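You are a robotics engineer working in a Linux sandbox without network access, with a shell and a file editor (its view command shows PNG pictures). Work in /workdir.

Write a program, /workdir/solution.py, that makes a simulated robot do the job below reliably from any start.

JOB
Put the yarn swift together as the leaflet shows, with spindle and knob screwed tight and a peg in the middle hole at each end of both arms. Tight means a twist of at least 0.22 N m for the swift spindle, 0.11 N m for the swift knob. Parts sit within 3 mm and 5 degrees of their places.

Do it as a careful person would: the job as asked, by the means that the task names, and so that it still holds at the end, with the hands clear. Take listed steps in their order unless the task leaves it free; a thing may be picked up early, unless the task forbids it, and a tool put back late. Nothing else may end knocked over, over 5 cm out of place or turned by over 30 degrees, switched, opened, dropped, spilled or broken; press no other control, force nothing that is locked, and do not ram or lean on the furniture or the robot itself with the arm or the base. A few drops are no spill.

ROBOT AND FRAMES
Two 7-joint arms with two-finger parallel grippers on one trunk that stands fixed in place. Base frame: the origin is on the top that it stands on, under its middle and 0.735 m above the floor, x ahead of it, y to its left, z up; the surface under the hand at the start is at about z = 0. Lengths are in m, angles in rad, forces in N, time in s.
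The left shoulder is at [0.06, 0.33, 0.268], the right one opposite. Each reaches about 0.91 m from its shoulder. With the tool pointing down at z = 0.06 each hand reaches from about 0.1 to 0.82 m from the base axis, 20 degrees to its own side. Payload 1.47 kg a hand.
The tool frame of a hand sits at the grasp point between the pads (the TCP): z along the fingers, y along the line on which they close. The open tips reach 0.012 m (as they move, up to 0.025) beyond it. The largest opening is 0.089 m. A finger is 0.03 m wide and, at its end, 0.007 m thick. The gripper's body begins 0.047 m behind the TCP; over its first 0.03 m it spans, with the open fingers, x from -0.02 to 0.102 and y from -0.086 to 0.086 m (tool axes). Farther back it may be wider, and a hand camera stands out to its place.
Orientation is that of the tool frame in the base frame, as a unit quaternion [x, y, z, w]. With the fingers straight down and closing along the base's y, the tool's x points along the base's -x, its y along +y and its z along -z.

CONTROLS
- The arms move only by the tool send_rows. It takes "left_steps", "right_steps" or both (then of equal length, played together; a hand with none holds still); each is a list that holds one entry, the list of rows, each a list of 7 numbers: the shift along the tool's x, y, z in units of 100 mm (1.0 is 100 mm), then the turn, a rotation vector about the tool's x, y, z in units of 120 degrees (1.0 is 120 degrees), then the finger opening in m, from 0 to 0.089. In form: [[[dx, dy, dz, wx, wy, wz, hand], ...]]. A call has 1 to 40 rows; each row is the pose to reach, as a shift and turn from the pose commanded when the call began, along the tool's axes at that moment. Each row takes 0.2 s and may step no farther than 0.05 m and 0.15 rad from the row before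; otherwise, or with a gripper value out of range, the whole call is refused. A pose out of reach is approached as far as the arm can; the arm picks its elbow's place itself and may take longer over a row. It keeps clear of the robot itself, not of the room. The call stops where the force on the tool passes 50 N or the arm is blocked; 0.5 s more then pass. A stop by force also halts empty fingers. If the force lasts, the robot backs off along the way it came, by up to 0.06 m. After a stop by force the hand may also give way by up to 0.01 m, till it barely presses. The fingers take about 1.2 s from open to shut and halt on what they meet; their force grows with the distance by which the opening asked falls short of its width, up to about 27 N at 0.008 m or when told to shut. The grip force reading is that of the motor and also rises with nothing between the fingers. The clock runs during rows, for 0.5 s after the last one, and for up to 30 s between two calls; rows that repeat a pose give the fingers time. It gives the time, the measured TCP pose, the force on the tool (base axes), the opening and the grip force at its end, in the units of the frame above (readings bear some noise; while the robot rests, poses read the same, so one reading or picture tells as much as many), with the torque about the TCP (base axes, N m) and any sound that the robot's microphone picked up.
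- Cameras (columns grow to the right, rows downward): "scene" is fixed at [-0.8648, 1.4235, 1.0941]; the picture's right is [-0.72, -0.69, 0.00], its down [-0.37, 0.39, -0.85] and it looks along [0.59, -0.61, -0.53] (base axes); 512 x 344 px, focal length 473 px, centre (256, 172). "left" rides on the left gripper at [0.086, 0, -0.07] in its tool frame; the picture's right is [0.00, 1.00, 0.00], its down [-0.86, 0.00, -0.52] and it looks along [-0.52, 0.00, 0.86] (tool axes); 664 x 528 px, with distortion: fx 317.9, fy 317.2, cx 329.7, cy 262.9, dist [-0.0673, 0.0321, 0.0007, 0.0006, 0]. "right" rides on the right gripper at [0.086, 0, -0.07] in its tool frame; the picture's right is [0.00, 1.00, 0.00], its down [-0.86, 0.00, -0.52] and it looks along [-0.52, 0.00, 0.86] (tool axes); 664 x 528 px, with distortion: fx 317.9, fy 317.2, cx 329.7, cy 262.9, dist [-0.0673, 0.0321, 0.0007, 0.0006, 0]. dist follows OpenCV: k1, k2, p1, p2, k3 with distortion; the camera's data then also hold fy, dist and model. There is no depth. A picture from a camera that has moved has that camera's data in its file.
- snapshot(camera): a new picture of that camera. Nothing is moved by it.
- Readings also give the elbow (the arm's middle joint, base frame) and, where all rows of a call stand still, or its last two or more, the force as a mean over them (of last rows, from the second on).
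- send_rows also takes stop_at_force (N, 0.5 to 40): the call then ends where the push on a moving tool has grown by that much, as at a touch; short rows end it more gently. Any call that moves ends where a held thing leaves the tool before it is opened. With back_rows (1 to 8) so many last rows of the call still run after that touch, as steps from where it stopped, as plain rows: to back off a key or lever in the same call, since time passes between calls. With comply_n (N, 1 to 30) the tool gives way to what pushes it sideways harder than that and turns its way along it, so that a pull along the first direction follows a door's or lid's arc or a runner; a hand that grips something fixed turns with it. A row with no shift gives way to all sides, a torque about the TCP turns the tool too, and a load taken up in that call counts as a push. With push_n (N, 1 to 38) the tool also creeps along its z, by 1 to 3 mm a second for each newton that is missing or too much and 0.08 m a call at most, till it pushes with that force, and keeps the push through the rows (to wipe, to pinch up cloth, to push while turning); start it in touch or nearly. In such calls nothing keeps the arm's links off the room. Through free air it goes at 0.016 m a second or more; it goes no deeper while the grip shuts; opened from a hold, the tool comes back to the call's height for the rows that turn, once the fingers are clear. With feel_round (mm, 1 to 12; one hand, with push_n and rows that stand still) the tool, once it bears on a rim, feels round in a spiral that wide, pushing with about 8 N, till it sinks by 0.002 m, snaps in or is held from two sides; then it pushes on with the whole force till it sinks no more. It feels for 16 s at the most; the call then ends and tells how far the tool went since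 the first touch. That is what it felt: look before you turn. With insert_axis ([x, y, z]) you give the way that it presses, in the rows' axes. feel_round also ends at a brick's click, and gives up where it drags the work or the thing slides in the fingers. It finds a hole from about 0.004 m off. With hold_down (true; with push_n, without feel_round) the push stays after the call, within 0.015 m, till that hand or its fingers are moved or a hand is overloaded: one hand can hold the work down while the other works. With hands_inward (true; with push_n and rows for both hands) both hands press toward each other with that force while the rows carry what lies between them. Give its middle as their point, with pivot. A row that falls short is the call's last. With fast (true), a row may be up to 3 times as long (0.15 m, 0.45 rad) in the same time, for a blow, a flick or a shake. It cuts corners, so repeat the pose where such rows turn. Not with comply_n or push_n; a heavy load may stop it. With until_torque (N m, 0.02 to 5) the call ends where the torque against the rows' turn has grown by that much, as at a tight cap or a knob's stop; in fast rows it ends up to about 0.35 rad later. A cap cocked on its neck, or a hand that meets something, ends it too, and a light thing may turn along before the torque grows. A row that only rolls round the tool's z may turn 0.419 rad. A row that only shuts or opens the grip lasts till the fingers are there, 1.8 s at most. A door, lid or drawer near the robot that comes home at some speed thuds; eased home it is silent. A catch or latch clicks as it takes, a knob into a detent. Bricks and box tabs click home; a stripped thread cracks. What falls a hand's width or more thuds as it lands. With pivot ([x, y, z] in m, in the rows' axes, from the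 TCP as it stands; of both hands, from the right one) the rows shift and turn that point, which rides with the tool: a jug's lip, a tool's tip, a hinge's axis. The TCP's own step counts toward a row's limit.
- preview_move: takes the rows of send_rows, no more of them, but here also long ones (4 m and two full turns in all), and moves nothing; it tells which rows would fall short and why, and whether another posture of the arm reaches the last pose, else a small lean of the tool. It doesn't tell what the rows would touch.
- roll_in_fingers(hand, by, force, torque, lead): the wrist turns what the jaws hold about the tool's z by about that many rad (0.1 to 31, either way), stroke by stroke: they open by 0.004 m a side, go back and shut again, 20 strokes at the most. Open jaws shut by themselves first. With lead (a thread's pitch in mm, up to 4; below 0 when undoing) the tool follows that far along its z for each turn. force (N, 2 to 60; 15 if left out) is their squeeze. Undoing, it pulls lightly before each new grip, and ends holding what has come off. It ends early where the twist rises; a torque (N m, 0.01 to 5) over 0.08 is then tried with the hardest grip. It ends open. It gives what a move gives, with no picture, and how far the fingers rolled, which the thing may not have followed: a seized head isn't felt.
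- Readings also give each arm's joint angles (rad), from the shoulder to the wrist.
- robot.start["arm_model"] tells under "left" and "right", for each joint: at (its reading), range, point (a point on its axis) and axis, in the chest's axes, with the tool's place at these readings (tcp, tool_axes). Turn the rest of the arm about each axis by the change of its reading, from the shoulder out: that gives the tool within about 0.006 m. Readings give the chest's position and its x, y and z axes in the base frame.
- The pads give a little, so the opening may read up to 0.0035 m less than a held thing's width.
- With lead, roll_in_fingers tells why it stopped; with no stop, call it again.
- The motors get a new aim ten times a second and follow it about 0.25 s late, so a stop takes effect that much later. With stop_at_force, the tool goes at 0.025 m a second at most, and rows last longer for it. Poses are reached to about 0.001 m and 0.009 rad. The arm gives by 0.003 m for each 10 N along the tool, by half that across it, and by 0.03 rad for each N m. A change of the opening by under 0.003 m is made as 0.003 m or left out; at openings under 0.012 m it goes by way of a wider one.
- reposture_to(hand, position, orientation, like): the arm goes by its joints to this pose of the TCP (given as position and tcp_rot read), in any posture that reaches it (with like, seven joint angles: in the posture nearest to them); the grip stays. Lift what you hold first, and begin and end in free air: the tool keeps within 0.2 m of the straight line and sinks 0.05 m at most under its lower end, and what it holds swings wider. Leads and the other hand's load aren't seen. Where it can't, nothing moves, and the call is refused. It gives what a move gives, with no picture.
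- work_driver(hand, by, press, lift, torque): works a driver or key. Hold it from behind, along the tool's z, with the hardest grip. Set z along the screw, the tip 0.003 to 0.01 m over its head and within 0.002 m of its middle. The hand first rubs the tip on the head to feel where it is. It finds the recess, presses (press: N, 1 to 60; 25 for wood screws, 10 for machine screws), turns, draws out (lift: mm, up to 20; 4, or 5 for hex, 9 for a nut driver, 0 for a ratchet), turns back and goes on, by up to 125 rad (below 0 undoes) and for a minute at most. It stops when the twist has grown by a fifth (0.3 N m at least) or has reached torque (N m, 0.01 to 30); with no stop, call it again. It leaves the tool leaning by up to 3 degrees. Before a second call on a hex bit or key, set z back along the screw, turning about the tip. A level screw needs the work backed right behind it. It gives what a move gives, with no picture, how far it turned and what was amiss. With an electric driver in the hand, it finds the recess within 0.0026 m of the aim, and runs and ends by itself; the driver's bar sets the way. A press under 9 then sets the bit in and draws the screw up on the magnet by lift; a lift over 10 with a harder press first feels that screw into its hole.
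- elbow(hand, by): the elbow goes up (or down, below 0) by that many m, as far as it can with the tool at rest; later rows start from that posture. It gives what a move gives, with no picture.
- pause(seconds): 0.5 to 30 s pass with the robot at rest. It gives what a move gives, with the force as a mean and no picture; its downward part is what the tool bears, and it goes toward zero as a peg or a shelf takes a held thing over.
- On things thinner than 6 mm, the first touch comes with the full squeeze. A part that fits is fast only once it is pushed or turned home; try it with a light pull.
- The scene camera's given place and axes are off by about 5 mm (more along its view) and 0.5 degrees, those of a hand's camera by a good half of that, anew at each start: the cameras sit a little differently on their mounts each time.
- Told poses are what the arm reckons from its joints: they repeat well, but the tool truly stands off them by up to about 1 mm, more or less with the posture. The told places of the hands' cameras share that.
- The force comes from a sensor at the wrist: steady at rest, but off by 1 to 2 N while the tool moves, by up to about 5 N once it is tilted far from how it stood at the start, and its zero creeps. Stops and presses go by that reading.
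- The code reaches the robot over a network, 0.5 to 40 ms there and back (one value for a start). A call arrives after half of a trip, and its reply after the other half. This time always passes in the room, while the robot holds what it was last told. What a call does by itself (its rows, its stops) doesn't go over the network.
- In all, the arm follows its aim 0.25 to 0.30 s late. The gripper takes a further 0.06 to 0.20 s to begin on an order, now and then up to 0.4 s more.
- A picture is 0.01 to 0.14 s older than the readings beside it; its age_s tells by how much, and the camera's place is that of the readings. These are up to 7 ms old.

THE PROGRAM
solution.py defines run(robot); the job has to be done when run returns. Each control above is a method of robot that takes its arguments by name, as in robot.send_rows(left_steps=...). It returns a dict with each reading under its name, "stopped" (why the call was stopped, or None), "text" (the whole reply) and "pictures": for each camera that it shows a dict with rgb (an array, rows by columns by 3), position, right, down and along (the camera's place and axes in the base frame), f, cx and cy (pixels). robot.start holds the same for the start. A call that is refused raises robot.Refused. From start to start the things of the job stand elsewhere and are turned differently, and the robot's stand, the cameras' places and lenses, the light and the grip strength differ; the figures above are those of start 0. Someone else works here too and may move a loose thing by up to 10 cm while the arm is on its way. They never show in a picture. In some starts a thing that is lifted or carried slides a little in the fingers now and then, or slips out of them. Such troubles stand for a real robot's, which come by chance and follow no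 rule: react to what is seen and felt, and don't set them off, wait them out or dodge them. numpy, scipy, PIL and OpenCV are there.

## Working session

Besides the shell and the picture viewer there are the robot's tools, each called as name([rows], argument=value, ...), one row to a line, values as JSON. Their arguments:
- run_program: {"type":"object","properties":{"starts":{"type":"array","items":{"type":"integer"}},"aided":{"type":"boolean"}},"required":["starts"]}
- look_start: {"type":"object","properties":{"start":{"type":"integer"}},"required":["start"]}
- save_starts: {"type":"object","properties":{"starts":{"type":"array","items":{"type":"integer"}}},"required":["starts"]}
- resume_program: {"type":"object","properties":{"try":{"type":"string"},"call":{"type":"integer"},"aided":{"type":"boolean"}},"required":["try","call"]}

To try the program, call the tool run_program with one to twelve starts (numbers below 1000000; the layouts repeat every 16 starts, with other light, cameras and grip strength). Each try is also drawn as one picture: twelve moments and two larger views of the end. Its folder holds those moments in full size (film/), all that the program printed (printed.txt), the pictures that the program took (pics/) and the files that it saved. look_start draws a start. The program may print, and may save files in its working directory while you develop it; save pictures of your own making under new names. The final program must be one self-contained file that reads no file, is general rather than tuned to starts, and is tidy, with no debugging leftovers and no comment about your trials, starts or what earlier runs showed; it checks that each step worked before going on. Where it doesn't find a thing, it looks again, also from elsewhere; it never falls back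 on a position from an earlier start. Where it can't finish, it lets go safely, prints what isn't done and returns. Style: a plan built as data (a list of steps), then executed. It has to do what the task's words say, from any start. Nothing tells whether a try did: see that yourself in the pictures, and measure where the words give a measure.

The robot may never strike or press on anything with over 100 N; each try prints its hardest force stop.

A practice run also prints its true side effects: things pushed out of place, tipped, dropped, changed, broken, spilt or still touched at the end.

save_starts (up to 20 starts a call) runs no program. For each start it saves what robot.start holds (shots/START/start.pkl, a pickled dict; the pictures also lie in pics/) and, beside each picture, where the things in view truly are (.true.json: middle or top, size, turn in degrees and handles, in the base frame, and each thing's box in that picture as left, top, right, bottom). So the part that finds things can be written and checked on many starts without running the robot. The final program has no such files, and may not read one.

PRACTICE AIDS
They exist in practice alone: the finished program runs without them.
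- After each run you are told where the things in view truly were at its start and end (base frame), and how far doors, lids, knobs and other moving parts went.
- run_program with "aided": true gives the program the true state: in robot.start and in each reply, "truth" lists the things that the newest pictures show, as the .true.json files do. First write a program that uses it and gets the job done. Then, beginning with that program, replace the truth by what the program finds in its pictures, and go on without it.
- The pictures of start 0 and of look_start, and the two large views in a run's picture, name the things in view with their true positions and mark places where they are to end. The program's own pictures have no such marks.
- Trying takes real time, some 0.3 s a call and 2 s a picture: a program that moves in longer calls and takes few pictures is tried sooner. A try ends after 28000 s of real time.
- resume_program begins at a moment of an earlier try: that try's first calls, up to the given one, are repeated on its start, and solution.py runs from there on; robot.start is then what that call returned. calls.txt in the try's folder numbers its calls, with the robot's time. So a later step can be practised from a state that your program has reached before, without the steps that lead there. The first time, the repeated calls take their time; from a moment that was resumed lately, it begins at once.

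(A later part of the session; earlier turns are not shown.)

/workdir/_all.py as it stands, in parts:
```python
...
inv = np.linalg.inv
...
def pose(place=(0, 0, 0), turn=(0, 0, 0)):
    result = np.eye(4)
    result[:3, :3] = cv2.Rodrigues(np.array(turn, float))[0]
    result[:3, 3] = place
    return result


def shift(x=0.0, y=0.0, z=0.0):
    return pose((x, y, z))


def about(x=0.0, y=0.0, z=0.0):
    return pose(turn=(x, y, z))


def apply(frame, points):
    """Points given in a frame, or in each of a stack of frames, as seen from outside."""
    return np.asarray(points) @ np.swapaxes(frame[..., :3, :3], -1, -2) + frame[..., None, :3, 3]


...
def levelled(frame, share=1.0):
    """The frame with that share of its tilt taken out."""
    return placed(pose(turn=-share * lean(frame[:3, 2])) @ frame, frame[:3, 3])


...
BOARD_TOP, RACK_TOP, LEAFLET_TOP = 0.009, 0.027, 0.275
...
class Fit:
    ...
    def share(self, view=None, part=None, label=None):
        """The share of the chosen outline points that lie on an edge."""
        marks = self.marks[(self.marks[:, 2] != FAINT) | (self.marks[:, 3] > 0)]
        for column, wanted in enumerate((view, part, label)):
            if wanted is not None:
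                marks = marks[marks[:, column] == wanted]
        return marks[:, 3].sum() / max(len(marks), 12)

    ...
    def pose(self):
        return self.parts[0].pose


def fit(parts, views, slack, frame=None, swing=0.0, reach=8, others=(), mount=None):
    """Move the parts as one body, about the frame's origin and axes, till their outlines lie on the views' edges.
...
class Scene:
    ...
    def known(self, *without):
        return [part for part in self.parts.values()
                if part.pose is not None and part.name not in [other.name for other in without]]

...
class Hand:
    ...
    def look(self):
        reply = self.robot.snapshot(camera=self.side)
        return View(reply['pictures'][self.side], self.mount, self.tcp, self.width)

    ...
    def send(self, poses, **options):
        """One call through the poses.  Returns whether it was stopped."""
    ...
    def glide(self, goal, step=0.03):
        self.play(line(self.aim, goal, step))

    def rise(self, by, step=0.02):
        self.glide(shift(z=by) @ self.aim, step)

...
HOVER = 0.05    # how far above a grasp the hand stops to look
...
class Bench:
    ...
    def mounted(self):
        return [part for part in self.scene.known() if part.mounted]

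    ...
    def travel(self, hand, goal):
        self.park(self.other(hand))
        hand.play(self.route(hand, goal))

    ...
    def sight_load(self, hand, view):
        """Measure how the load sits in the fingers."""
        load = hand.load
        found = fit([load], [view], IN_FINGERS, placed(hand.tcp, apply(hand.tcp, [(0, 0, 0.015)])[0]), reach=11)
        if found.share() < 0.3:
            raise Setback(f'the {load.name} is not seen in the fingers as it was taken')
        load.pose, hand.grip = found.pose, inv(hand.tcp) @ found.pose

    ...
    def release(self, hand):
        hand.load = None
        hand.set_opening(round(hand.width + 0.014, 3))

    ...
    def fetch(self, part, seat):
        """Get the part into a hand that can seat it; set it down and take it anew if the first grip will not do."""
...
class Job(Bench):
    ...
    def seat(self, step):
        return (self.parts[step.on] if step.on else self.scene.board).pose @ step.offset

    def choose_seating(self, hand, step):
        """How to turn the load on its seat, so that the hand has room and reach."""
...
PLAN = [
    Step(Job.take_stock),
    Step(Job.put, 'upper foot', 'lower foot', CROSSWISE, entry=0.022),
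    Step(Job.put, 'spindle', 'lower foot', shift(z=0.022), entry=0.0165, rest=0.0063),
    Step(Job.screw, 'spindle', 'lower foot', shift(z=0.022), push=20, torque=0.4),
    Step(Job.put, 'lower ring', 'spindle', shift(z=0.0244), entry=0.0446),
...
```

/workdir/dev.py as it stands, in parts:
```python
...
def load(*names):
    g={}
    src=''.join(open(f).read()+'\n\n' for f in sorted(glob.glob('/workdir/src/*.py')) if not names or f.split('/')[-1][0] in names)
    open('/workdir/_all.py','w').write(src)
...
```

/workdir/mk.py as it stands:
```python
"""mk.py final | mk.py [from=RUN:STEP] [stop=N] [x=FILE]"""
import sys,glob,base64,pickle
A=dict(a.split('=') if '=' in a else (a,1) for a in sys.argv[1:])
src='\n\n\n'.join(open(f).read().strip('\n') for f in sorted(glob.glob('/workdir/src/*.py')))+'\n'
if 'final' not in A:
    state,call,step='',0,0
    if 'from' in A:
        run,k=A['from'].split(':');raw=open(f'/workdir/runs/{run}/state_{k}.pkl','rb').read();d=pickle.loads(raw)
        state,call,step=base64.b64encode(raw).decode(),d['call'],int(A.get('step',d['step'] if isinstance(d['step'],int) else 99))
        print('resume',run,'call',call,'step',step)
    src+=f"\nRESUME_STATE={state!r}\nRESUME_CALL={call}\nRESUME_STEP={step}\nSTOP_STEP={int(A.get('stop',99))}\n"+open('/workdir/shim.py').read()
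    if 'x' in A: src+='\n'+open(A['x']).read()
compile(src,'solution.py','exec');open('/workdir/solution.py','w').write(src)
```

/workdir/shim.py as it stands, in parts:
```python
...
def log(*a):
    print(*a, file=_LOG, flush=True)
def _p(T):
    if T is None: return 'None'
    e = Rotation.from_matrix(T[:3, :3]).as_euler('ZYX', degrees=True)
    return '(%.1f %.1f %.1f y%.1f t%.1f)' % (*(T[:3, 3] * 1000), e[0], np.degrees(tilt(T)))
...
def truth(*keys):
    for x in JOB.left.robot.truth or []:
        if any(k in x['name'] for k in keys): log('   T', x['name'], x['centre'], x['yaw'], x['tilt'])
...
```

```bash
cd /workdir && cat src/c_find.py; cat st.py; cat mock.py; cat lg.py; cat sh.py
```

```text
# ---------------------------------------------------------------- finding things

CELL = 0.002    # of the maps
UPRIGHT, LYING = np.eye(4), about(y=PI / 2)
RESTS = {SPINDLE: [LYING], PEG: [UPRIGHT], KNOB: [UPRIGHT]}


def disc(diameter):
    cells = int(diameter / CELL) | 1
    return cv2.getStructuringElement(cv2.MORPH_ELLIPSE, (cells, cells))


def spread(views, points):
    """What the views show at a grid of points, as maps of how red, green, white and hole-like it is there."""
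    total, weights = np.zeros((4, *points.shape[:2]), np.float32), np.full(points.shape[:2], 1e-3, np.float32)
    for view in views:
        clear = view.free.copy()
        for x, y, radius in COLUMNS:
            view.paint(clear, lathe((radius, 0), (radius - 0.015, 0.08)) + (x, y, 0), 0)
        pixels, depth = view.project(points), view.depth(points)
        weight = (view.sample(clear, pixels) * (depth > 0.03) / (depth ** 2 + 0.01)).astype(np.float32)
        if weight.any():
            red, green, blue = np.log(np.moveaxis(view.sample(view.image, pixels), -1, 0) + 3)
            total += weight * np.stack([((red - green - 0.22) / 0.15).clip(0, 1) * (blue - green > -0.85),
                                        ((green - red - 0.02) / 0.08).clip(0, 1) * (green > blue),
                                        cv2.morphologyEx(blue, cv2.MORPH_TOPHAT, disc(0.042)).clip(0, 0.5) * 2,
                                        cv2.morphologyEx(green, cv2.MORPH_BLACKHAT, disc(0.016)).clip(0, 0.7) / 0.7])
            weights += weight
    maps = dict(zip(('red', 'green', 'white', 'bore'), total / weights))
    return dict(maps, steel=maps['white'])


def grid(low, high):
    """Points at height 0; rows go along y and columns along x."""
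    x, y = np.meshgrid(np.arange(low[0], high[0], CELL), np.arange(low[1], high[1], CELL))
    return np.stack([x, y, np.zeros_like(x)], -1)


def fill(image, corners, origin, value):
    """Draw the plan of a convex solid into a map whose first cell lies at origin."""
    cells = ((corners[:, :2] - origin) / CELL * 16).round().astype(np.int32)
    cv2.fillConvexPoly(image, cv2.convexHull(cells), value, shift=4)


def templates(shape, frame):
    """Kernels, by kind of map, that answer to the shape lying so, with its middle over the origin."""
    half = math.ceil(np.abs(apply(frame, shape.corners)[:, :2]).max() / CELL) + 6
    masks, whole = {}, np.zeros((2 * half + 1,) * 2, np.uint8)
    for corners, paint in shape.solids:
        for mask in (masks.setdefault(paint, np.zeros_like(whole)), whole):
            fill(mask, apply(frame, corners), -half * CELL, 1)
    margins = {paint: cv2.dilate(mask, disc(0.018)) * (1 - whole) for paint, mask in masks.items()}
    if shape.bores and frame[2, 2] > 0.9:
        masks['bore'] = np.zeros_like(whole)
        for x, z, radius in shape.bores:
            fill(masks['bore'], apply(frame, circle(radius - 0.0015, z, x)), -half * CELL, 1)
        margins['bore'] = whole * (1 - cv2.dilate(masks['bore'], disc(0.008)))
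    return {paint: (mask / mask.sum() - 0.8 * margins[paint] / margins[paint].sum()).astype(np.float32)
            for paint, mask in masks.items() if paint != 'pale'}


def squared(part):
    """The nearest pose in which the part stands or lies squarely on the table, the board or the rack."""
    up = part.pose[2, :3]
    if part.shape.length or abs(up[2]) > 0.7:
        rest = np.sign(up) * (np.abs(up) == np.abs(up).max())
    else:
        rest = up * (1, 1, 0)
    frame = pose(part.middle, -lean(part.pose[:3, :3] @ rest)) @ shift(*-part.middle) @ part.pose
    if part.shape is PEG and rest[2] > 0.5:
        return shift(z=RACK_TOP - frame[2, 3]) @ frame
    lowest = apply(frame, part.shape.corners)[:, 2].min()
    return shift(z=BOARD_TOP * (lowest > BOARD_TOP / 2) - lowest) @ frame


def measure(part, views, others=(), reach=8):
    """The best fit of a loose part near its pose; it is taken to lean only where that fits clearly better."""
    def attempt(frame, slack, span):
        guess = part.at(frame)
        return fit([guess], views, slack, shift(*guess.middle), reach=span, others=others)

    free, retries = attempt(part.pose, LEANING, reach), []
    if 0.2 < free.quality < 0.8 and part.shape.length:
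        retries = [squared(free.parts[0]) @ shift(x) for x in (-0.016, -0.008, 0.008, 0.016)]
    elif 0.2 < free.quality < 0.8 and part.shape in (RING, KNOB):
        retries = [pose(free.parts[0].middle, (0.55 * math.cos(way), 0.55 * math.sin(way), 0))
                   @ shift(z=-part.shape.height / 2) for way in np.arange(6) * PI / 3]
    free = max([free] + [attempt(frame, LEANING, 6) for frame in retries], key=lambda each: each.quality)
    square = attempt(squared(free.parts[0]), FLAT, 6)
    return square if square.quality > free.quality - (0.02 if part.shape.length else 0.08) else free


class Scene:
    """What is known of the table: the board and the things on and around it."""

    def __init__(self, parts):
        self.parts = {part.name: part for part in parts}
        self.board = None

    def known(self, *without):
        return [part for part in self.parts.values()
                if part.pose is not None and part.name not in [other.name for other in without]]

    def off_board(self, points):
        """How far points lie outside the board's edge; below 0 on the board."""
        local = apply(inv(self.board.pose), points)
        return (np.abs(local[..., :2]) - (BOARD.length / 2, BOARD.width / 2)).max(-1)

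    def ground(self, points):
        return BOARD_TOP * (self.off_board(points) < 0)

    def leaflet(self, points):
        """The height to keep above for the leaflet, which leans back from the board's far edge."""
        local = apply(inv(self.board.pose), points)
        beyond = local[..., 1] - BOARD.width / 2 - 0.012
        return (beyond * 1.4).clip(0, LEAFLET_TOP) * (np.abs(local[..., 0]) < 0.36)

    def find_board(self, views):
        """The board's x runs along it to the right, and its y away from the robot."""
        points = grid((-0.2, -0.9), (0.8, 0.9)) + (0, 0, BOARD_TOP)
        green = cv2.morphologyEx((spread(views, points)['green'] > 0.5).astype(np.uint8), cv2.MORPH_OPEN, disc(0.02))
        _, patches, sizes, _ = cv2.connectedComponentsWithStats(cv2.dilate(green, disc(0.07)))
        cells = points[(patches == sizes[1:, cv2.CC_STAT_AREA].argmax() + 1) & (green > 0)] if green.any() else []
        if len(cells) * CELL ** 2 < 0.3 * BOARD.length * BOARD.width:
            raise Setback('the green board is not in the pictures')
        middle, size, angle = cv2.minAreaRect(cells[:, :2].astype(np.float32))
        yaw = wrap(math.radians(angle) + PI / 2 * (size[0] < size[1]) + PI / 2, PI) - PI / 2
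        guess = Part('board', BOARD, pose((*middle, 0), (0, 0, yaw)))
        self.board = fit([guess], views, FLAT, reach=14, others=self.known()).parts[0]

    def candidates(self, part, rest, views, around, radius):
        """Poses, best first, at which the maps look like the part resting so."""
        area = apply(self.board.pose, box((-0.68, 0.68), (-0.45, 0.3), (0,)))[:, :2]
        low, high = area.min(0), area.max(0)
        if around is not None:
            margin = radius + part.shape.length / 2 + 0.05
            low, high = np.maximum(low, around[:2] - margin), np.minimum(high, around[:2] + margin)
        if (high - low).min() < 0.05:
            return []
        points, frame = grid(low, high), rest @ shift(z=-part.shape.height / 2)
        frame = shift(z=-apply(frame, part.shape.corners)[:, 2].min()) @ frame
        floor, upright = self.ground(points), rest[2, 2] > 0.9
        feature = part.shape.bores[-1][1] if part.shape.bores else 0.93 * part.shape.height
        level = apply(frame, [(0, 0, feature if upright else part.shape.height / 2)])[0, 2]
        maps = spread(views, points + (floor + level)[..., None] * (0, 0, 1))
        taken = (self.leaflet(points) > 0.02).astype(np.uint8)
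        for other in self.known(part):
            for corners, _ in other.shape.solids:
                fill(taken, apply(other.pose, corners), low, 1)
        extent = norm(apply(frame, part.shape.corners)[:, :2], axis=1).max()
        if part.shape.length:
            yaws = np.arange(0, PI, 0.006 / extent)
        else:
            yaws = [0.0] if abs(rest[2, 2]) > 0.9 else np.arange(0, 2 * PI, 0.008 / extent)
        best, which = np.full(floor.shape, -9.0, np.float32), np.zeros(floor.shape)
        maps = {paint: each * (1 - taken) for paint, each in maps.items()}
        for yaw in yaws:
            score = sum(cv2.filter2D(maps[paint], -1, kernel, borderType=cv2.BORDER_CONSTANT)
                        for paint, kernel in templates(part.shape, about(z=yaw) @ frame).items())
            which[score > best] = yaw
            best = np.maximum(best, score)
        peaks = (best == cv2.dilate(best, disc(0.03))) & (best > 0.2) & (taken == 0)
        if around is not None:
            peaks &= norm(points[..., :2] - around[:2], axis=2) < radius
        order = np.argsort(2 * self.off_board(points[peaks]).clip(0) - best[peaks])[:8]
        return [pose(point + (0, 0, z), (0, 0, yaw)) @ frame
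                for point, z, yaw in zip(points[peaks][order], floor[peaks][order], which[peaks][order])]

    def search(self, part, views, around=None, radius=0.2):
        """The best fit of the part in the views, however it rests; None if it is not there."""
        others, best = self.known(part), None
        rests = RESTS.get(part.shape, [UPRIGHT])
        for frame in (frame for rest in rests for frame in self.candidates(part, rest, views, around, radius)):
            guess = part.at(frame)
            near = sorted((view for view in views if view.shows(view.project(guess.middle)[None, None]).all()),
                          key=lambda view: norm(view.camera[:3, 3] - guess.middle))[:3]
            found = measure(guess.at(squared(guess)), near, others, 6)
            if found.quality > (best.quality if best else 0.55) and all(
                    other.gap([found.parts[0].middle]) > 0 for other in others):
                best = found
                if best.quality > 0.88:
                    break
        return best
from dev import *
import _all
def job_at(run,k):
    st=pickle.load(open(f'/workdir/runs/{run}/state_{k}.pkl','rb'));n=int(run.split('start')[1])%16
    class R:
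        start=pickle.load(open(f'/workdir/shots/{n}/start.pkl','rb'))
    J=Job(R,[Part(n,s) for n,s in PARTS.items()]);J.scene.board=Part('board',BOARD,st['board'])
    for n,(T,m,*_) in st['parts'].items(): J.parts[n].pose,J.parts[n].mounted=T,m
    for h,d in zip(J.hands,st['hands']): h.__dict__.update(d);h.load=h.load and J.parts[h.load];h.tcp=h.aim;h.twist=h.polar(h.aim)[3]
    return J
"""kinematic dry run of the plan on the 16 layouts, without pictures"""
from dev import *
import _all,json,traceback
V=int(__import__('os').environ.get('V',0))
def layout(s):
    T={}
    for cam in ['scene','left','right']:
        for x in json.load(open(f'shots/{s}/pics/000_{cam}.true.json'))['things']: T[(x['name'],tuple(x['centre']))]=x
    t=list(T.values());g=lambda k:[x for x in t if k in x['name']]
    bx,by,_=g('board')[0]['centre'];P={'board':pose((bx,by,0),(0,0,-PI/2)),'lower foot':pose((bx,by,.009),(0,0,PI/2)),'block':pose((bx-.09,by+.25,.009)),'rack':pose((bx,by-.332,.009),(0,0,PI/2))}
    def at(x,h,tl=0):
        return pose(x['centre'],(0,-np.radians(x['tilt']) if tl else 0,0))@about(z=np.radians(x['yaw']))@shift(z=-h/2)
    for k in range(4): P[f'peg {k+1}']=pose((bx,by-.26-.048*k,.027))
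    for x in g('swift arm'): P['upper arm' if x['tilt']>90 else 'lower arm']=at(x,.018)
    P['upper foot']=at(g('upper swift')[0],.022) if g('upper swift') else pose((bx-.06,by+.42,.009),(0,0,1.3))
    P['knob']=at(g('knob')[0],.024,1) if g('knob') else pose((bx-.095,by-.3,.009))
    r=[at(x,.008,1) for x in g('ring')]+[pose((bx-.12,by+.33,.009)),pose((bx-.1,by+.4,.009))]
    P['lower ring'],P['upper ring']=r[:2]
    x=g('spindle')[0] if g('spindle') else dict(centre=[bx-.08,by+.12,.026],yaw=0)
    P['spindle']=pose(x['centre'],(0,0,np.radians(x['yaw']+90+(0 if s%2 else 180))))@about(y=PI/2)@shift(z=-.026) if 0 else pose(x['centre'],(0,0,np.radians(x['yaw'])))@about(y=PI/2)@shift(z=-.026)
    return P
class Mock:
    class Refused(Exception): pass
    def __init__(s,k):
        s.start=pickle.load(open(f'shots/{k}/start.pkl','rb'));s.r=dict(s.start);s.t=0;s.n=0;s.strokes=0;s.job=None;s.target=None
    def preview_move(s,**kw): return {'text':'every row is in reach'}
    def send_rows(s,**kw):
        side='left' if 'left_steps' in kw else 'right';rows=np.array(kw[side+'_steps'][0]);h=getattr(s.job,side);assert 1<=len(rows)<=40
        last=np.zeros(7);tw=h.twist;stopped=None
        if 'until_torque' in kw and 'push_n' in kw:
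            s.strokes+=1
            if s.strokes%8 in(7,0): stopped='torque'
        if kw.get('stop_at_force')==2: stopped='force'
        for r in rows:
            d,a=apart(pose(last[:3]*.1,last[3:6]*2*PI/3),pose(r[:3]*.1,r[3:6]*2*PI/3));pure=norm((r-last)[:5])<1e-6
            assert d<=.05 and a<=(.419 if pure else .15),('row too long',d,a);last=r
            T=h.aim@pose(r[:3]*.1,r[3:6]*2*PI/3);tw=h.polar(T,tw)[3];assert -2*PI+.1<tw<-.1 or s.n<6,('twist',tw)
        s.t+=len(rows)*.2+.5;s.n+=1
        s.r[side+'_position']=T[:3,3];s.r[side+'_tcp_rot']=Rotation.from_matrix(T[:3,:3]).as_quat();j=list(s.r[side+'_joint angles']);j[6]=(tw+PI)*h.outward;s.r[side+'_joint angles']=j
        w=rows[-1,6]
        if w==0:
            if h.opening==0 and h.width<0.036 and h.width>0.01 and getattr(h,'shut',0): w=h.width
            else:
                tip=apply(T,[(0,0,.02)])[0];w=min(s.job.scene.known(),key=lambda p:np.abs(apply(inv(p.pose),[tip])[0]-apply(inv(p.pose),[tip])[0].clip(p.shape.corners.min(0),p.shape.corners.max(0))).sum()+(p.shape is RACK)).shape.width
            h.shut=1
        else: h.shut=0
        s.r[side+'_width']=w;s.r['stopped']=stopped;return dict(s.r)
class FF(Fit):
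    quality=1.0
    def share(s,*a,**k): return 1.0
_all.fit=lambda parts,*a,**k:FF(parts,None)
_all.measure=lambda part,*a,**k:FF([part.at(part.pose)],None)
Hand.look=lambda s:None
def feel(s,hand,step,goal,*a):
    hand.glide(shift(z=step.rest)@goal);return True
Job.feel_in=feel
def stock(s,step):
    s.left.robot.job=s;s.scene.board=Part('board',BOARD,P['board'])
    for n,p in s.parts.items(): p.pose=P.get(n)
    s.parts['lower foot'].mounted=True
_all.PLAN[0].action=stock
cg=Bench.choose_grasp
def cg2(s,part,seat,*a):
    t0=time.time();g=cg(s,part,seat,*a)
    if a and 1: out.append('%s:%s%s%s'%(part.name.replace('lower ','l').replace('upper ','u'),g.hand.side[0].upper(),'' if g.direct else '*','' if time.time()-t0<3 else '(%.0fs)'%(time.time()-t0)))
    if V: print(part.name,g.hand.side,g.hand.polar(g.tcp),g.opening,g.direct)
    return g
Bench.choose_grasp=cg2
for k in map(int,sys.argv[1:]) if sys.argv[1:] else range(16):
    P=layout(k);R=Mock(k);out=[];t0=time.time()
    try: _all.run(R)
    except Exception: traceback.print_exc()
    print(k,' '.join(out),'| %d calls %.0fs cpu %.0f'%(R.n,R.t,time.time()-t0),flush=True)
"""lg.py RUN from to [all]: compact log between calls"""
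import sys,re
run,a,b=sys.argv[1],int(sys.argv[2]),int(sys.argv[3]);al=len(sys.argv)>4;n=0
for l in open(f'/workdir/runs/{run}/log.txt'):
    m=re.match(r'\s+#(\d+) ',l)
    if m: n=int(m.group(1))
    if not a<=n<=b: continue
    if l.startswith('      M') and not (al and sys.argv[4]=='M'): continue
    if m and 'shot' in l: print('  '+l.strip(),end=' ');continue
    if m and not al and '{' not in l and 'stopped' not in l: continue
    if m and not al and 'stopped' not in l and "'stop_at_force': 5}" in l: continue
    l=re.sub(r' T \[[^]]*\]','',l) if not al else l
    l=re.sub(r"\((\w+) hand\)|np\.|'|array| \d+\.\ds$|true \[[^]]*\]",'',l.rstrip())
    l=l.replace('stop_at_force: ','saf').replace('until_torque: ','ut').replace('push_n: ','p').replace('stopped in row ','@').replace('lower ','l').replace('upper ','u').replace('preview: ','pv ').replace(' hand would fall short: ',' ')
    l=re.sub(r' t0\.[0-2]\)',')',l);l=re.sub(r'\s+',' ',l).replace('[ ','[')
    print(l[:int(__import__('os').environ.get('W',210))])
"""sh.py RUN idx[:r:k]... : logged shots with the believed parts (blue on edge / red not)"""
from dev import *
import _all
def load_shots(run):
    S=pickle.load(open(f'/workdir/runs/{run}/shots.pkl','rb'))
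    for s in S:
        if s['pic']['rgb'].ndim<3: s['pic']['rgb']=cv2.imdecode(s['pic']['rgb'],1)
    return S
def vw(s): return View(s['pic'],s['mount'].copy(),s['tcp'],s['w'])
def parts_of(d): return {n:Part(n,PARTS.get(n,RACK),T,m) for n,(T,m) in d.items() if T is not None}
def marked(view,parts,scale=1,gamma=0.75):
    im=draw(view,[],scale,gamma=gamma);S=[silhouettes(view,p) for p in parts]
    for k,p in enumerate(parts):
        o=outline(view,p,S[k],[s for j,g in enumerate(S) if j!=k for s in g])
        if o and len(o[0])>2:
            px=view.project(o[0]);off,st=find_edges(view,px,o[1],o[2],o[4],2)
            for u,a,b in zip(px,off,st): cv2.circle(im,tuple(((u+0.5)*scale-0.5).round().astype(int)),0 if scale<2 else 1,(0,80,255) if abs(a)<1.3 and b>4 else (255,255,0) if b<=4 else (255,0,255),-1)
    return im
if __name__=='__main__':
    S=load_shots(sys.argv[1]);ims=[]
    for a in sys.argv[2:]:
        a=a.split(':');i=int(a[0]);s=S[i];v=vw(s);P=parts_of(s.get('after',s['before']))
        if len(a)>1:
            r=int(a[1]);k=max(1,round(300/r));im=marked(v,list(P.values()),k)
            c=v.project(P[a[2].replace('_',' ')].middle if len(a)>2 else apply(s['tcp'],[(0,0,0.035)])[0]).round().astype(int);u=min(max(c[0],r),664-r);w=min(max(c[1],r),528-r)
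            im=im[(w-r)*k:(w+r)*k,(u-r)*k:(u+r)*k].copy()
        else: im=marked(v,list(P.values()))
        cv2.putText(im,str(i),(5,22),0,0.7,(255,255,255),2);ims.append(im)
    sheet(ims,cols=min(3,len(ims)) if len(ims)!=4 else 2)
```

```bash
cd /workdir && W=220 python lg.py 017_start8 10 11 all | head -70; ls runs/017_start8 runs/017_start8/film
```

```text
 #10 26s send l n10 [227.2 0.4 330.5] w88.9 F [-0.1 -0.1 0.1] T [0.01 -0.02 0. ]
  #11 shot 3 left runs/017_start8:
calls.txt
film
film.png
log.txt
pics
printed.txt
shots.pkl
solution.py
state_1.pkl
state_10.pkl
state_10r1.pkl
state_10r2.pkl
state_15.pkl
state_2.pkl
state_3.pkl
state_4.pkl
state_5.pkl
state_6.pkl
state_7.pkl
state_8.pkl
state_9.pkl

runs/017_start8/film:
00_0s.png
01_39s.png
02_66s.png
03_139s.png
04_174s.png
05_251s.png
06_315s.png
07_448s.png
08_557s.png
09_771s.png
10_905s.png
11_1048s.png
```

```bash
cd /workdir && W=240 python lg.py 017_start8 310 345 all | head -70
```

```text
  #310 shot 49 left  sight_swift (sh0.88, [(lfoot, 0.98, (344.9 98.6 11.4 y93.5)), (ufoot, 0.74, (344.9 98.6 11.4 y-176.1)), (larm, 0.94, (344.7 98.7 65.8 y94.1)), (uarm, 0.77, (344.7 98.7 65.8 y-175.5)), (uring, 0.00, (344.6 98.8 83.8 y-11.4))], err [0.8 -1.3
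=== STEP 10 call 310
=== put peg 1
 choose_grasp (peg 1, left, [0.564, -1.049, 0.107, -3.139, 0.0, 0.0], 0.038, True_)
 #312 680s send l n16 [341.1 -159.4 157.3] w46.4 F [0.6 -0.4 -0.7] T [0.05 0.1 0. ]
 #313 681s send l n1 [341.2 -159.4 157.2] w37.6 F [0.5 -0.5 -0.7] T [0.06 0.08 0. ]
  #314 shot 50 left  locate (peg 1, q0.97, (340.1 -160.4 27.0 y1.8), err [-0.9 -0.4 -0.2] y-90 t0)
 choose_grasp (peg 1, left, [0.565, -1.052, 0.107, -3.137, 0.0, 0.0], 0.038, True_)
 #316 683s send l n3 [340.4 -160.9 156.9] w37.6 F [0.6 -1. -0.3] T [0.15 0.1 -0.01]
 #317 686s send l n13 {saf5} [340.4 -160.7 106.7] w37.6 F [0.5 -0.8 -0.6] T [0.1 0.08 -0.01]
  #318 shot 51 left  #319 688s send l n1 [340.3 -160.6 106.4] w19.1 F [0.7 -0.7 -0.6] T [0.1 0.11 -0.01]
 close_on (peg 1, sh0.90, (340.0 -160.5 27.1 y1.9), err [-1. -0.5 -0.1] y-90 t0, grip, (-0.2 -0.0 79.3 y-61.7 t180.0))
 #320 689s send l n6 [340.1 -160.5 126.8] w19.1 F [0.6 -0.6 -0.7] T [0.09 0.09 -0.01]
 #322 694s send l n19 [334. 243.5 207.9] w19.1 F [0.2 -0.1 -0.7] T [0. 0.04 -0.01]
  #323 shot 52 left  sight_load (sh0.73, grip, (-0.2 0.2 78.9 y-61.7 t179.6), err [1. 0.7 1.7] y-88 t0)
 sight_swift (sh0.72, [(lfoot, 0.87, (345.4 98.9 11.6 y94.0)), (ufoot, 0.34, (345.4 98.9 11.6 y-178.4)), (larm, 0.92, (345.2 98.9 66.0 y94.2)), (uarm, 0.65, (345.2 98.9 66.0 y-175.3)), (uring, 0.00, (345.2 99.0 84.0 y-11.8))], err [1.3 -1.1
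 #324 697s send l n5 [334.2 243.3 183.2] w19.1 F [0.3 -0.6 -0.2] T [0.09 0.06 -0.01]
 #325 699s send l n10 {saf3} [334.9 243.3 173.8] w19.1 F [0.4 -0.3 -0.2] T [0.11 0.06 -0.01]
 #326 700s send l n2 {saf5} [334.4 243.6 170.5] w19.1 F [0.5 -0.4 -0.4] T [0.12 0.09 -0.01]
 feel_in (True, goal, (334.9 243.2 162.8 y-57.5 t179.7), off, ([-0.5, 0.4, 7.7]))
 #327 705s send l n22 {saf8} [334.6 244.4 153.6] w19.1 F [0.6 1. 1.4] T [0.13 0.07 0. ] @22 : TOUCH
 #328 706s send l n2 [334.2 243.8 154.3] w19.1 F [0. 2.5 1.4] T [0.14 0.03 -0.01]
 #329 708s send l n1 [334. 243.9 154.3] w32.8 F [0.3 -0.8 -0.7] T [0.11 0.05 -0.01]
 #330 709s send l n5 [334.2 243.1 203.5] w32.8 F [0.3 -0.6 -0.2] T [0.09 0.06 -0.01]
  #331 shot 53 left  ! sight_swift the swift is not seen where it stood
 !! the swift is not seen where it stood
=== STEP 10r1 call 331
=== put peg 1
 choose_grasp (peg 1, left, [0.288, -0.305, 0.175, -3.884, 0.0, 0.0], 0.038, True_)
 #333 713s send l n5 [334.4 243.8 224.7] w32.8 F [0.6 -0.6 -0.4] T [0.08 0.11 -0.01]
 #334 714s send l n1 [334.5 243.6 224.7] w37.6 F [0.5 -0.5 -0.1] T [0.08 0.08 -0.01]
  #335 shot 54 left  search (peg 1, None)
 #336 716s send l n5 [338.1 175.9 260.9] w37.6 F [0.4 -0.5 -0.5] T [0.06 0.06 -0.01]
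  #337 shot 55 left  #338 720s send l n13 [375.5 297.3 260. ] w37.6 F [0.7 -0.7 -0.2] T [0.09 0.12 -0.01]
  #339 shot 56 left  search (peg 1, None)
 #340 724s send l n14 [182.8 604.3 330.9] w37.6 F [0.8 -1.1 -0.5] T [0.17 0.12 0.01]
  #341 shot 57 left  #342 727s send l n10 [336.6 446.5 330.3] w37.6 F [0.9 -0.6 -0.4] T [0.08 0.12 0. ]
  #343 shot 58 left  #344 729s send l n10 [342.1 227.2 329.9] w37.6 F [0.3 -0.7 -0.5] T [0.1 0.03 0. ]
  #345 shot 59 left 
```

View /workdir/runs/017_start8/film/09_771s.png

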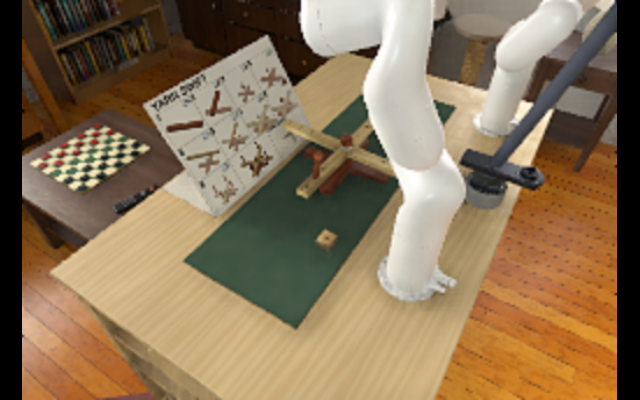

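```bash
cd /workdir && python sh.py 017_start8 52 53 55 56 && python - <<'E'
import pickle
S=pickle.load(open('/workdir/runs/017_start8/shots.pkl','rb'))
for i in (52,53,55):
    for x in S[i]['truth']: print(i,{k:v for k,v in x.items() if k not in('box',)})
E
```

```text
52 {'name': 'upper swift foot', 'centre': [0.344, 0.1, 0.02], 'size': [0.24, 0.032, 0.022], 'yaw': -176.0, 'tilt': 0, 'foot_top_z': [0.009, 0.031]}
52 {'name': 'bearing ring', 'centre': [0.344, 0.1, 0.085], 'size': [0.03, 0.03, 0.008], 'yaw': -38.0, 'tilt': 0, 'foot_top_z': [0.081, 0.089]}
52 {'name': 'bearing ring', 'centre': [0.345, 0.1, 0.059], 'size': [0.03, 0.03, 0.008], 'yaw': -45.0, 'tilt': 0, 'foot_top_z': [0.055, 0.063]}
52 {'name': 'swift arm', 'centre': [0.344, 0.099, 0.072], 'size': [0.4, 0.028, 0.018], 'yaw': -86.0, 'tilt': 0, 'foot_top_z': [0.063, 0.081]}
52 {'name': 'swift arm', 'centre': [0.344, 0.1, 0.072], 'size': [0.4, 0.028, 0.018], 'yaw': 5.0, 'tilt': 180, 'foot_top_z': [0.062, 0.082]}
52 {'name': 'swift peg', 'centre': [0.333, 0.243, 0.162], 'size': [0.02, 0.02, 0.101], 'yaw': -88.0, 'tilt': 0, 'foot_top_z': [0.111, 0.213]}
52 {'name': 'swift peg', 'centre': [0.341, -0.208, 0.062], 'size': [0.02, 0.02, 0.101], 'yaw': -90.0, 'tilt': 0, 'foot_top_z': [0.011, 0.112]}
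52 {'name': 'swift peg', 'centre': [0.341, -0.256, 0.062], 'size': [0.02, 0.02, 0.101], 'yaw': -90.0, 'tilt': 0, 'foot_top_z': [0.011, 0.112]}
52 {'name': 'swift peg', 'centre': [0.341, -0.304, 0.062], 'size': [0.02, 0.02, 0.101], 'yaw': -90.0, 'tilt': 0, 'foot_top_z': [0.011, 0.112]}
52 {'name': 'swift spindle', 'centre': [0.344, 0.1, 0.057], 'size': [0.034, 0.034, 0.085], 'yaw': -167.0, 'tilt': 0, 'foot_top_z': [0.014, 0.099]}
52 {'name': 'swift knob', 'centre': [0.344, 0.1, 0.102], 'size': [0.032, 0.032, 0.024], 'yaw': -88.0, 'tilt': 0, 'foot_top_z': [0.09, 0.114]}
52 {'name': 'lower swift foot', 'centre': [0.344, 0.1, 0.02], 'size': [0.24, 0.032, 0.022], 'yaw': -86.0, 'tilt': 0, 'foot_top_z': [0.009, 0.031]}
52 {'name': 'green work board', 'centre': [0.341, 0.1, 0.014], 'size': [0.92, 0.3, 0.028], 'yaw': -90.0, 'tilt': 0, 'foot_top_z': [0.0, 0.028]}
52 {'name': 'yarn swift leaflet', 'centre': [0.609, 0.208, 0.133], 'size': [0.42, 0.193, 0.265], 'yaw': -91.0, 'tilt': 0, 'foot_top_z': [0.0, 0.265]}
53 {'name': 'upper swift foot', 'centre': [0.345, 0.099, 0.02], 'size': [0.24, 0.032, 0.022], 'yaw': -176.0, 'tilt': 0, 'foot_top_z': [0.009, 0.031]}
53 {'name': 'bearing ring', 'centre': [0.345, 0.099, 0.085], 'size': [0.03, 0.03, 0.008], 'yaw': -43.0, 'tilt': 1, 'foot_top_z': [0.081, 0.089]}
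53 {'name': 'bearing ring', 'centre': [0.345, 0.1, 0.059], 'size': [0.03, 0.03, 0.008], 'yaw': -45.0, 'tilt': 0, 'foot_top_z': [0.055, 0.063]}
53 {'name': 'swift arm', 'centre': [0.345, 0.099, 0.072], 'size': [0.4, 0.028, 0.018], 'yaw': -91.0, 'tilt': 0, 'foot_top_z': [0.063, 0.081]}
53 {'name': 'swift arm', 'centre': [0.345, 0.099, 0.072], 'size': [0.4, 0.028, 0.018], 'yaw': -3.0, 'tilt': 179, 'foot_top_z': [0.061, 0.083]}
53 {'name': 'swift peg', 'centre': [0.337, 0.254, 0.124], 'size': [0.02, 0.02, 0.101], 'yaw': -125.0, 'tilt': 19, 'foot_top_z': [0.072, 0.175]}
53 {'name': 'swift peg', 'centre': [0.341, -0.208, 0.062], 'size': [0.02, 0.02, 0.101], 'yaw': -90.0, 'tilt': 0, 'foot_top_z': [0.011, 0.112]}
53 {'name': 'swift peg', 'centre': [0.341, -0.256, 0.062], 'size': [0.02, 0.02, 0.101], 'yaw': -90.0, 'tilt': 0, 'foot_top_z': [0.011, 0.112]}
53 {'name': 'swift peg', 'centre': [0.341, -0.304, 0.062], 'size': [0.02, 0.02, 0.101], 'yaw': -90.0, 'tilt': 0, 'foot_top_z': [0.011, 0.112]}
53 {'name': 'swift spindle', 'centre': [0.345, 0.099, 0.057], 'size': [0.034, 0.034, 0.085], 'yaw': -167.0, 'tilt': 0, 'foot_top_z': [0.014, 0.099]}
53 {'name': 'swift knob', 'centre': [0.345, 0.099, 0.102], 'size': [0.032, 0.032, 0.024], 'yaw': -88.0, 'tilt': 0, 'foot_top_z': [0.09, 0.114]}
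53 {'name': 'lower swift foot', 'centre': [0.345, 0.099, 0.02], 'size': [0.24, 0.032, 0.022], 'yaw': -86.0, 'tilt': 0, 'foot_top_z': [0.009, 0.031]}
53 {'name': 'green work board', 'centre': [0.341, 0.1, 0.014], 'size': [0.92, 0.3, 0.028], 'yaw': -90.0, 'tilt': 0, 'foot_top_z': [0.0, 0.028]}
53 {'name': 'yarn swift leaflet', 'centre': [0.61, 0.208, 0.133], 'size': [0.42, 0.193, 0.265], 'yaw': -91.0, 'tilt': 0, 'foot_top_z': [0.0, 0.265]}
55 {'name': 'upper swift foot', 'centre': [0.345, 0.099, 0.02], 'size': [0.24, 0.032, 0.022], 'yaw': -176.0, 'tilt': 0, 'foot_top_z': [0.009, 0.031]}
55 {'name': 'bearing ring', 'centre': [0.345, 0.099, 0.085], 'size': [0.03, 0.03, 0.008], 'yaw': -43.0, 'tilt': 1, 'foot_top_z': [0.081, 0.089]}
55 {'name': 'bearing ring', 'centre': [0.345, 0.1, 0.059], 'size': [0.03, 0.03, 0.008], 'yaw': -45.0, 'tilt': 0, 'foot_top_z': [0.055, 0.063]}
55 {'name': 'swift arm', 'centre': [0.345, 0.099, 0.072], 'size': [0.4, 0.028, 0.018], 'yaw': -91.0, 'tilt': 0, 'foot_top_z': [0.063, 0.081]}
55 {'name': 'swift arm', 'centre': [0.345, 0.099, 0.072], 'size': [0.4, 0.028, 0.018], 'yaw': -3.0, 'tilt': 179, 'foot_top_z': [0.061, 0.083]}
55 {'name': 'swift peg', 'centre': [0.337, 0.254, 0.124], 'size': [0.02, 0.02, 0.101], 'yaw': -125.0, 'tilt': 19, 'foot_top_z': [0.072, 0.175]}
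55 {'name': 'swift peg', 'centre': [0.341, -0.208, 0.062], 'size': [0.02, 0.02, 0.101], 'yaw': -90.0, 'tilt': 0, 'foot_top_z': [0.011, 0.112]}
55 {'name': 'swift peg', 'centre': [0.341, -0.256, 0.062], 'size': [0.02, 0.02, 0.101], 'yaw': -90.0, 'tilt': 0, 'foot_top_z': [0.011, 0.112]}
55 {'name': 'swift peg', 'centre': [0.341, -0.304, 0.062], 'size': [0.02, 0.02, 0.101], 'yaw': -90.0, 'tilt': 0, 'foot_top_z': [0.011, 0.112]}
55 {'name': 'swift spindle', 'centre': [0.345, 0.099, 0.057], 'size': [0.034, 0.034, 0.085], 'yaw': -167.0, 'tilt': 0, 'foot_top_z': [0.014, 0.099]}
55 {'name': 'swift knob', 'centre': [0.345, 0.099, 0.102], 'size': [0.032, 0.032, 0.024], 'yaw': -88.0, 'tilt': 0, 'foot_top_z': [0.09, 0.114]}
55 {'name': 'lower swift foot', 'centre': [0.345, 0.099, 0.02], 'size': [0.24, 0.032, 0.022], 'yaw': -86.0, 'tilt': 0, 'foot_top_z': [0.009, 0.031]}
55 {'name': 'green work board', 'centre': [0.341, 0.1, 0.014], 'size': [0.92, 0.3, 0.028], 'yaw': -90.0, 'tilt': 0, 'foot_top_z': [0.0, 0.028]}
55 {'name': 'yarn swift leaflet', 'centre': [0.61, 0.208, 0.133], 'size': [0.42, 0.193, 0.265], 'yaw': -91.0, 'tilt': 0, 'foot_top_z': [0.0, 0.265]}
```

View /workdir/pics/a.png

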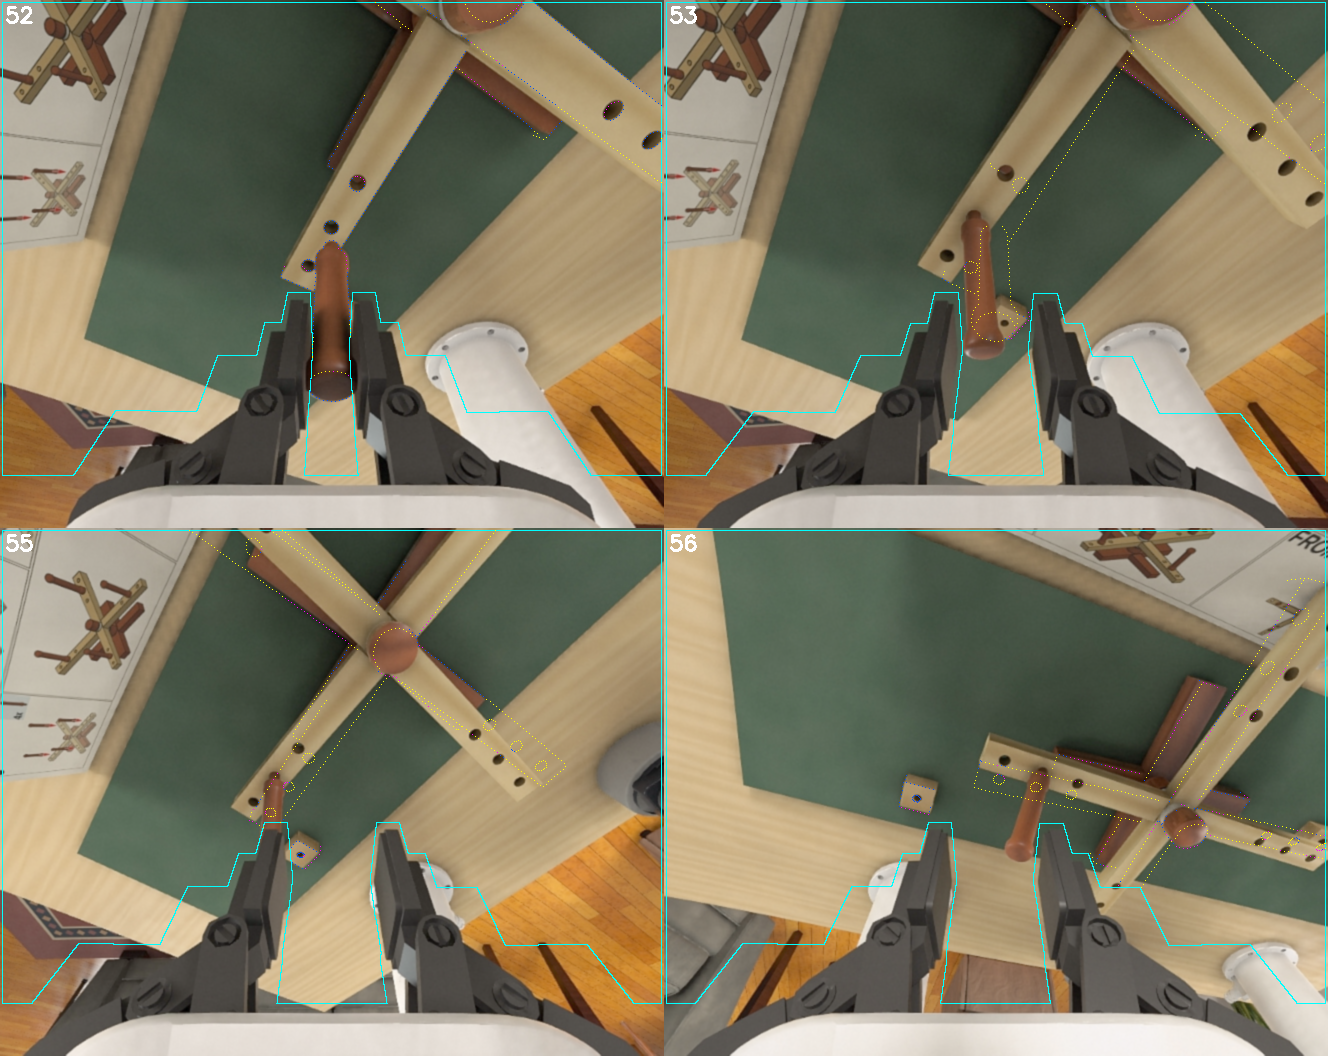

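```bash
cd /workdir && cat > x18.py <<'E'
def flat(J):
    dz = BOARD_TOP - J.parts['lower foot'].pose[2, 3]
    for p in J.mounted(): p.pose = levelled(shift(z=dz) @ p.pose)
def sight_arm(J, arm, views, slack=(0.003, 0.003, 0.0003, 0.003, 0.002, 0.1)):
    f = fit([arm], views, slack, reach=14, others=J.scene.known(arm))
    log('   arm', 'sh%.2f' % f.share(), _p(f.pose), 'holes', np.round(apply(f.pose, [(0.145, 0, 0.018), (-0.145, 0, 0.018)]) * 1000, 1).tolist())
    return f.pose
def experiment(J):
    flat(J)
    for k in (10, 11):
        step = PLAN_ALL[k]; part = J.parts[step.part]; arm = J.parts[step.on]
        hand = J.fetch(part, J.seat(step))
        turn = J.choose_seating(hand, step)
        above = shift(z=0.025) @ J.seat(step) @ turn @ inv(hand.grip)
        J.travel(hand, shift(z=0.02) @ above @ about(z=1.2)); v1 = hand.look()
        J.travel(hand, above); v2 = hand.look()
        truth('arm', 'peg')
        J.sight_load(hand, v2)
        for vs in ([v1], [v2]): sight_arm(J, arm, vs)
        sight_arm(J, arm, [v1, v2], (0.003, 0.003, 0.001, 0.003, 0.02, 0.1))
        arm.pose = sight_arm(J, arm, [v2])
        goal = J.seat(step) @ turn @ inv(hand.grip)
        log('goal', _p(goal), 'free', hand.force)
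        if k == 11:
            side = shift(*arm.pose[:3, 0] * -0.0175) @ goal
            hand.glide(shift(z=0.020) @ side)
            for z in np.arange(18, 3, -1.0):
                hand.send([shift(z=z / 1000) @ side] * 2)
                if hand.force[2] > 9: break
            hand.look(); truth('arm', 'foot')
            hand.glide(shift(z=0.020) @ side)
            arm.pose = sight_arm(J, arm, [hand.look()]); truth('arm', 'foot')
            goal = J.seat(step) @ turn @ inv(hand.grip)
        hand.glide(shift(z=0.020) @ goal)
        for z in np.arange(18, -6, -1.5):
            hand.send([shift(z=z / 1000) @ goal] * 2)
            if abs(z - 9) < 0.1 or abs(z) < 0.1: hand.look(); truth('arm')
            if hand.force[2] > 9: break
        hand.look(); truth('arm', 'peg', 'foot')
        hand.glide(goal)
        J.release(hand); part.mounted = True; part.pose = J.seat(step)
        hand.rise(HOVER); hand.look(); truth('arm', 'peg', 'foot')
PLAN_ALL = list(PLAN)
E
python mk.py from=017_start8:10 stop=10 x=x18.py
```

```text
resume 017_start8 call 310 step 10
```

resume_program(try="017_start8", call=310, aided=true)

```text
start 8: the program ran to its end; ended at 803 s after 102 calls; force stops 0; side effects: none; picture: runs/018_start8/film.png
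truly, at the start (base frame, m): upper swift foot middle [0.358, 0.443, 0.02], turned 113.0 degrees; bearing ring middle [0.111, 0.545, 0.004], turned -33.0 degrees; bearing ring middle [0.226, 0.554, 0.013], turned -36.0 degrees; swift arm middle [0.455, 0.345, 0.018], turned -90.0 degrees; swift arm middle [0.455, -0.145, 0.018], turned -90.0 degrees; swift peg middle [0.34, -0.16, 0.062], turned -90.0 degrees; swift peg middle [0.34, -0.208, 0.062], turned -90.0 degrees; swift peg middle [0.34, -0.256, 0.062], turned -90.0 degrees; swift peg middle [0.34, -0.304, 0.062], turned -90.0 degrees; swift spindle middle [0.268, 0.196, 0.026], turned -7.0 degrees; swift knob middle [0.245, -0.2, 0.021], turned -90.0 degrees; yarn swift leaflet middle [0.609, 0.208, 0.133], turned -91.0 degrees; lower swift foot middle [0.34, 0.1, 0.02], turned -90.0 degrees; green work board middle [0.34, 0.1, 0.014], turned -90.0 degrees
truly, at the end (base frame, m): upper swift foot middle [0.344, 0.099, 0.02], turned -176.0 degrees; bearing ring middle [0.345, 0.099, 0.085], turned -39.0 degrees; swift arm middle [0.344, 0.099, 0.072], turned -86.0 degrees; swift arm middle [0.344, 0.099, 0.072], turned 3.0 degrees; swift peg middle [0.335, 0.244, 0.115], turned -97.0 degrees; swift peg middle [0.341, -0.208, 0.062], turned -90.0 degrees; swift peg middle [0.354, -0.045, 0.115], turned -84.0 degrees; swift peg middle [0.341, -0.304, 0.062], turned -90.0 degrees; swift spindle middle [0.345, 0.099, 0.057], turned -167.0 degrees; swift knob middle [0.345, 0.099, 0.102], turned -88.0 degrees; lower swift foot middle [0.345, 0.099, 0.02], turned -86.0 degrees; green work board middle [0.341, 0.1, 0.014], turned -90.0 degrees; yarn swift leaflet middle [0.61, 0.208, 0.133], turned -91.0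 degrees
calls 412 shots 18 sim 802 cpu 12
```

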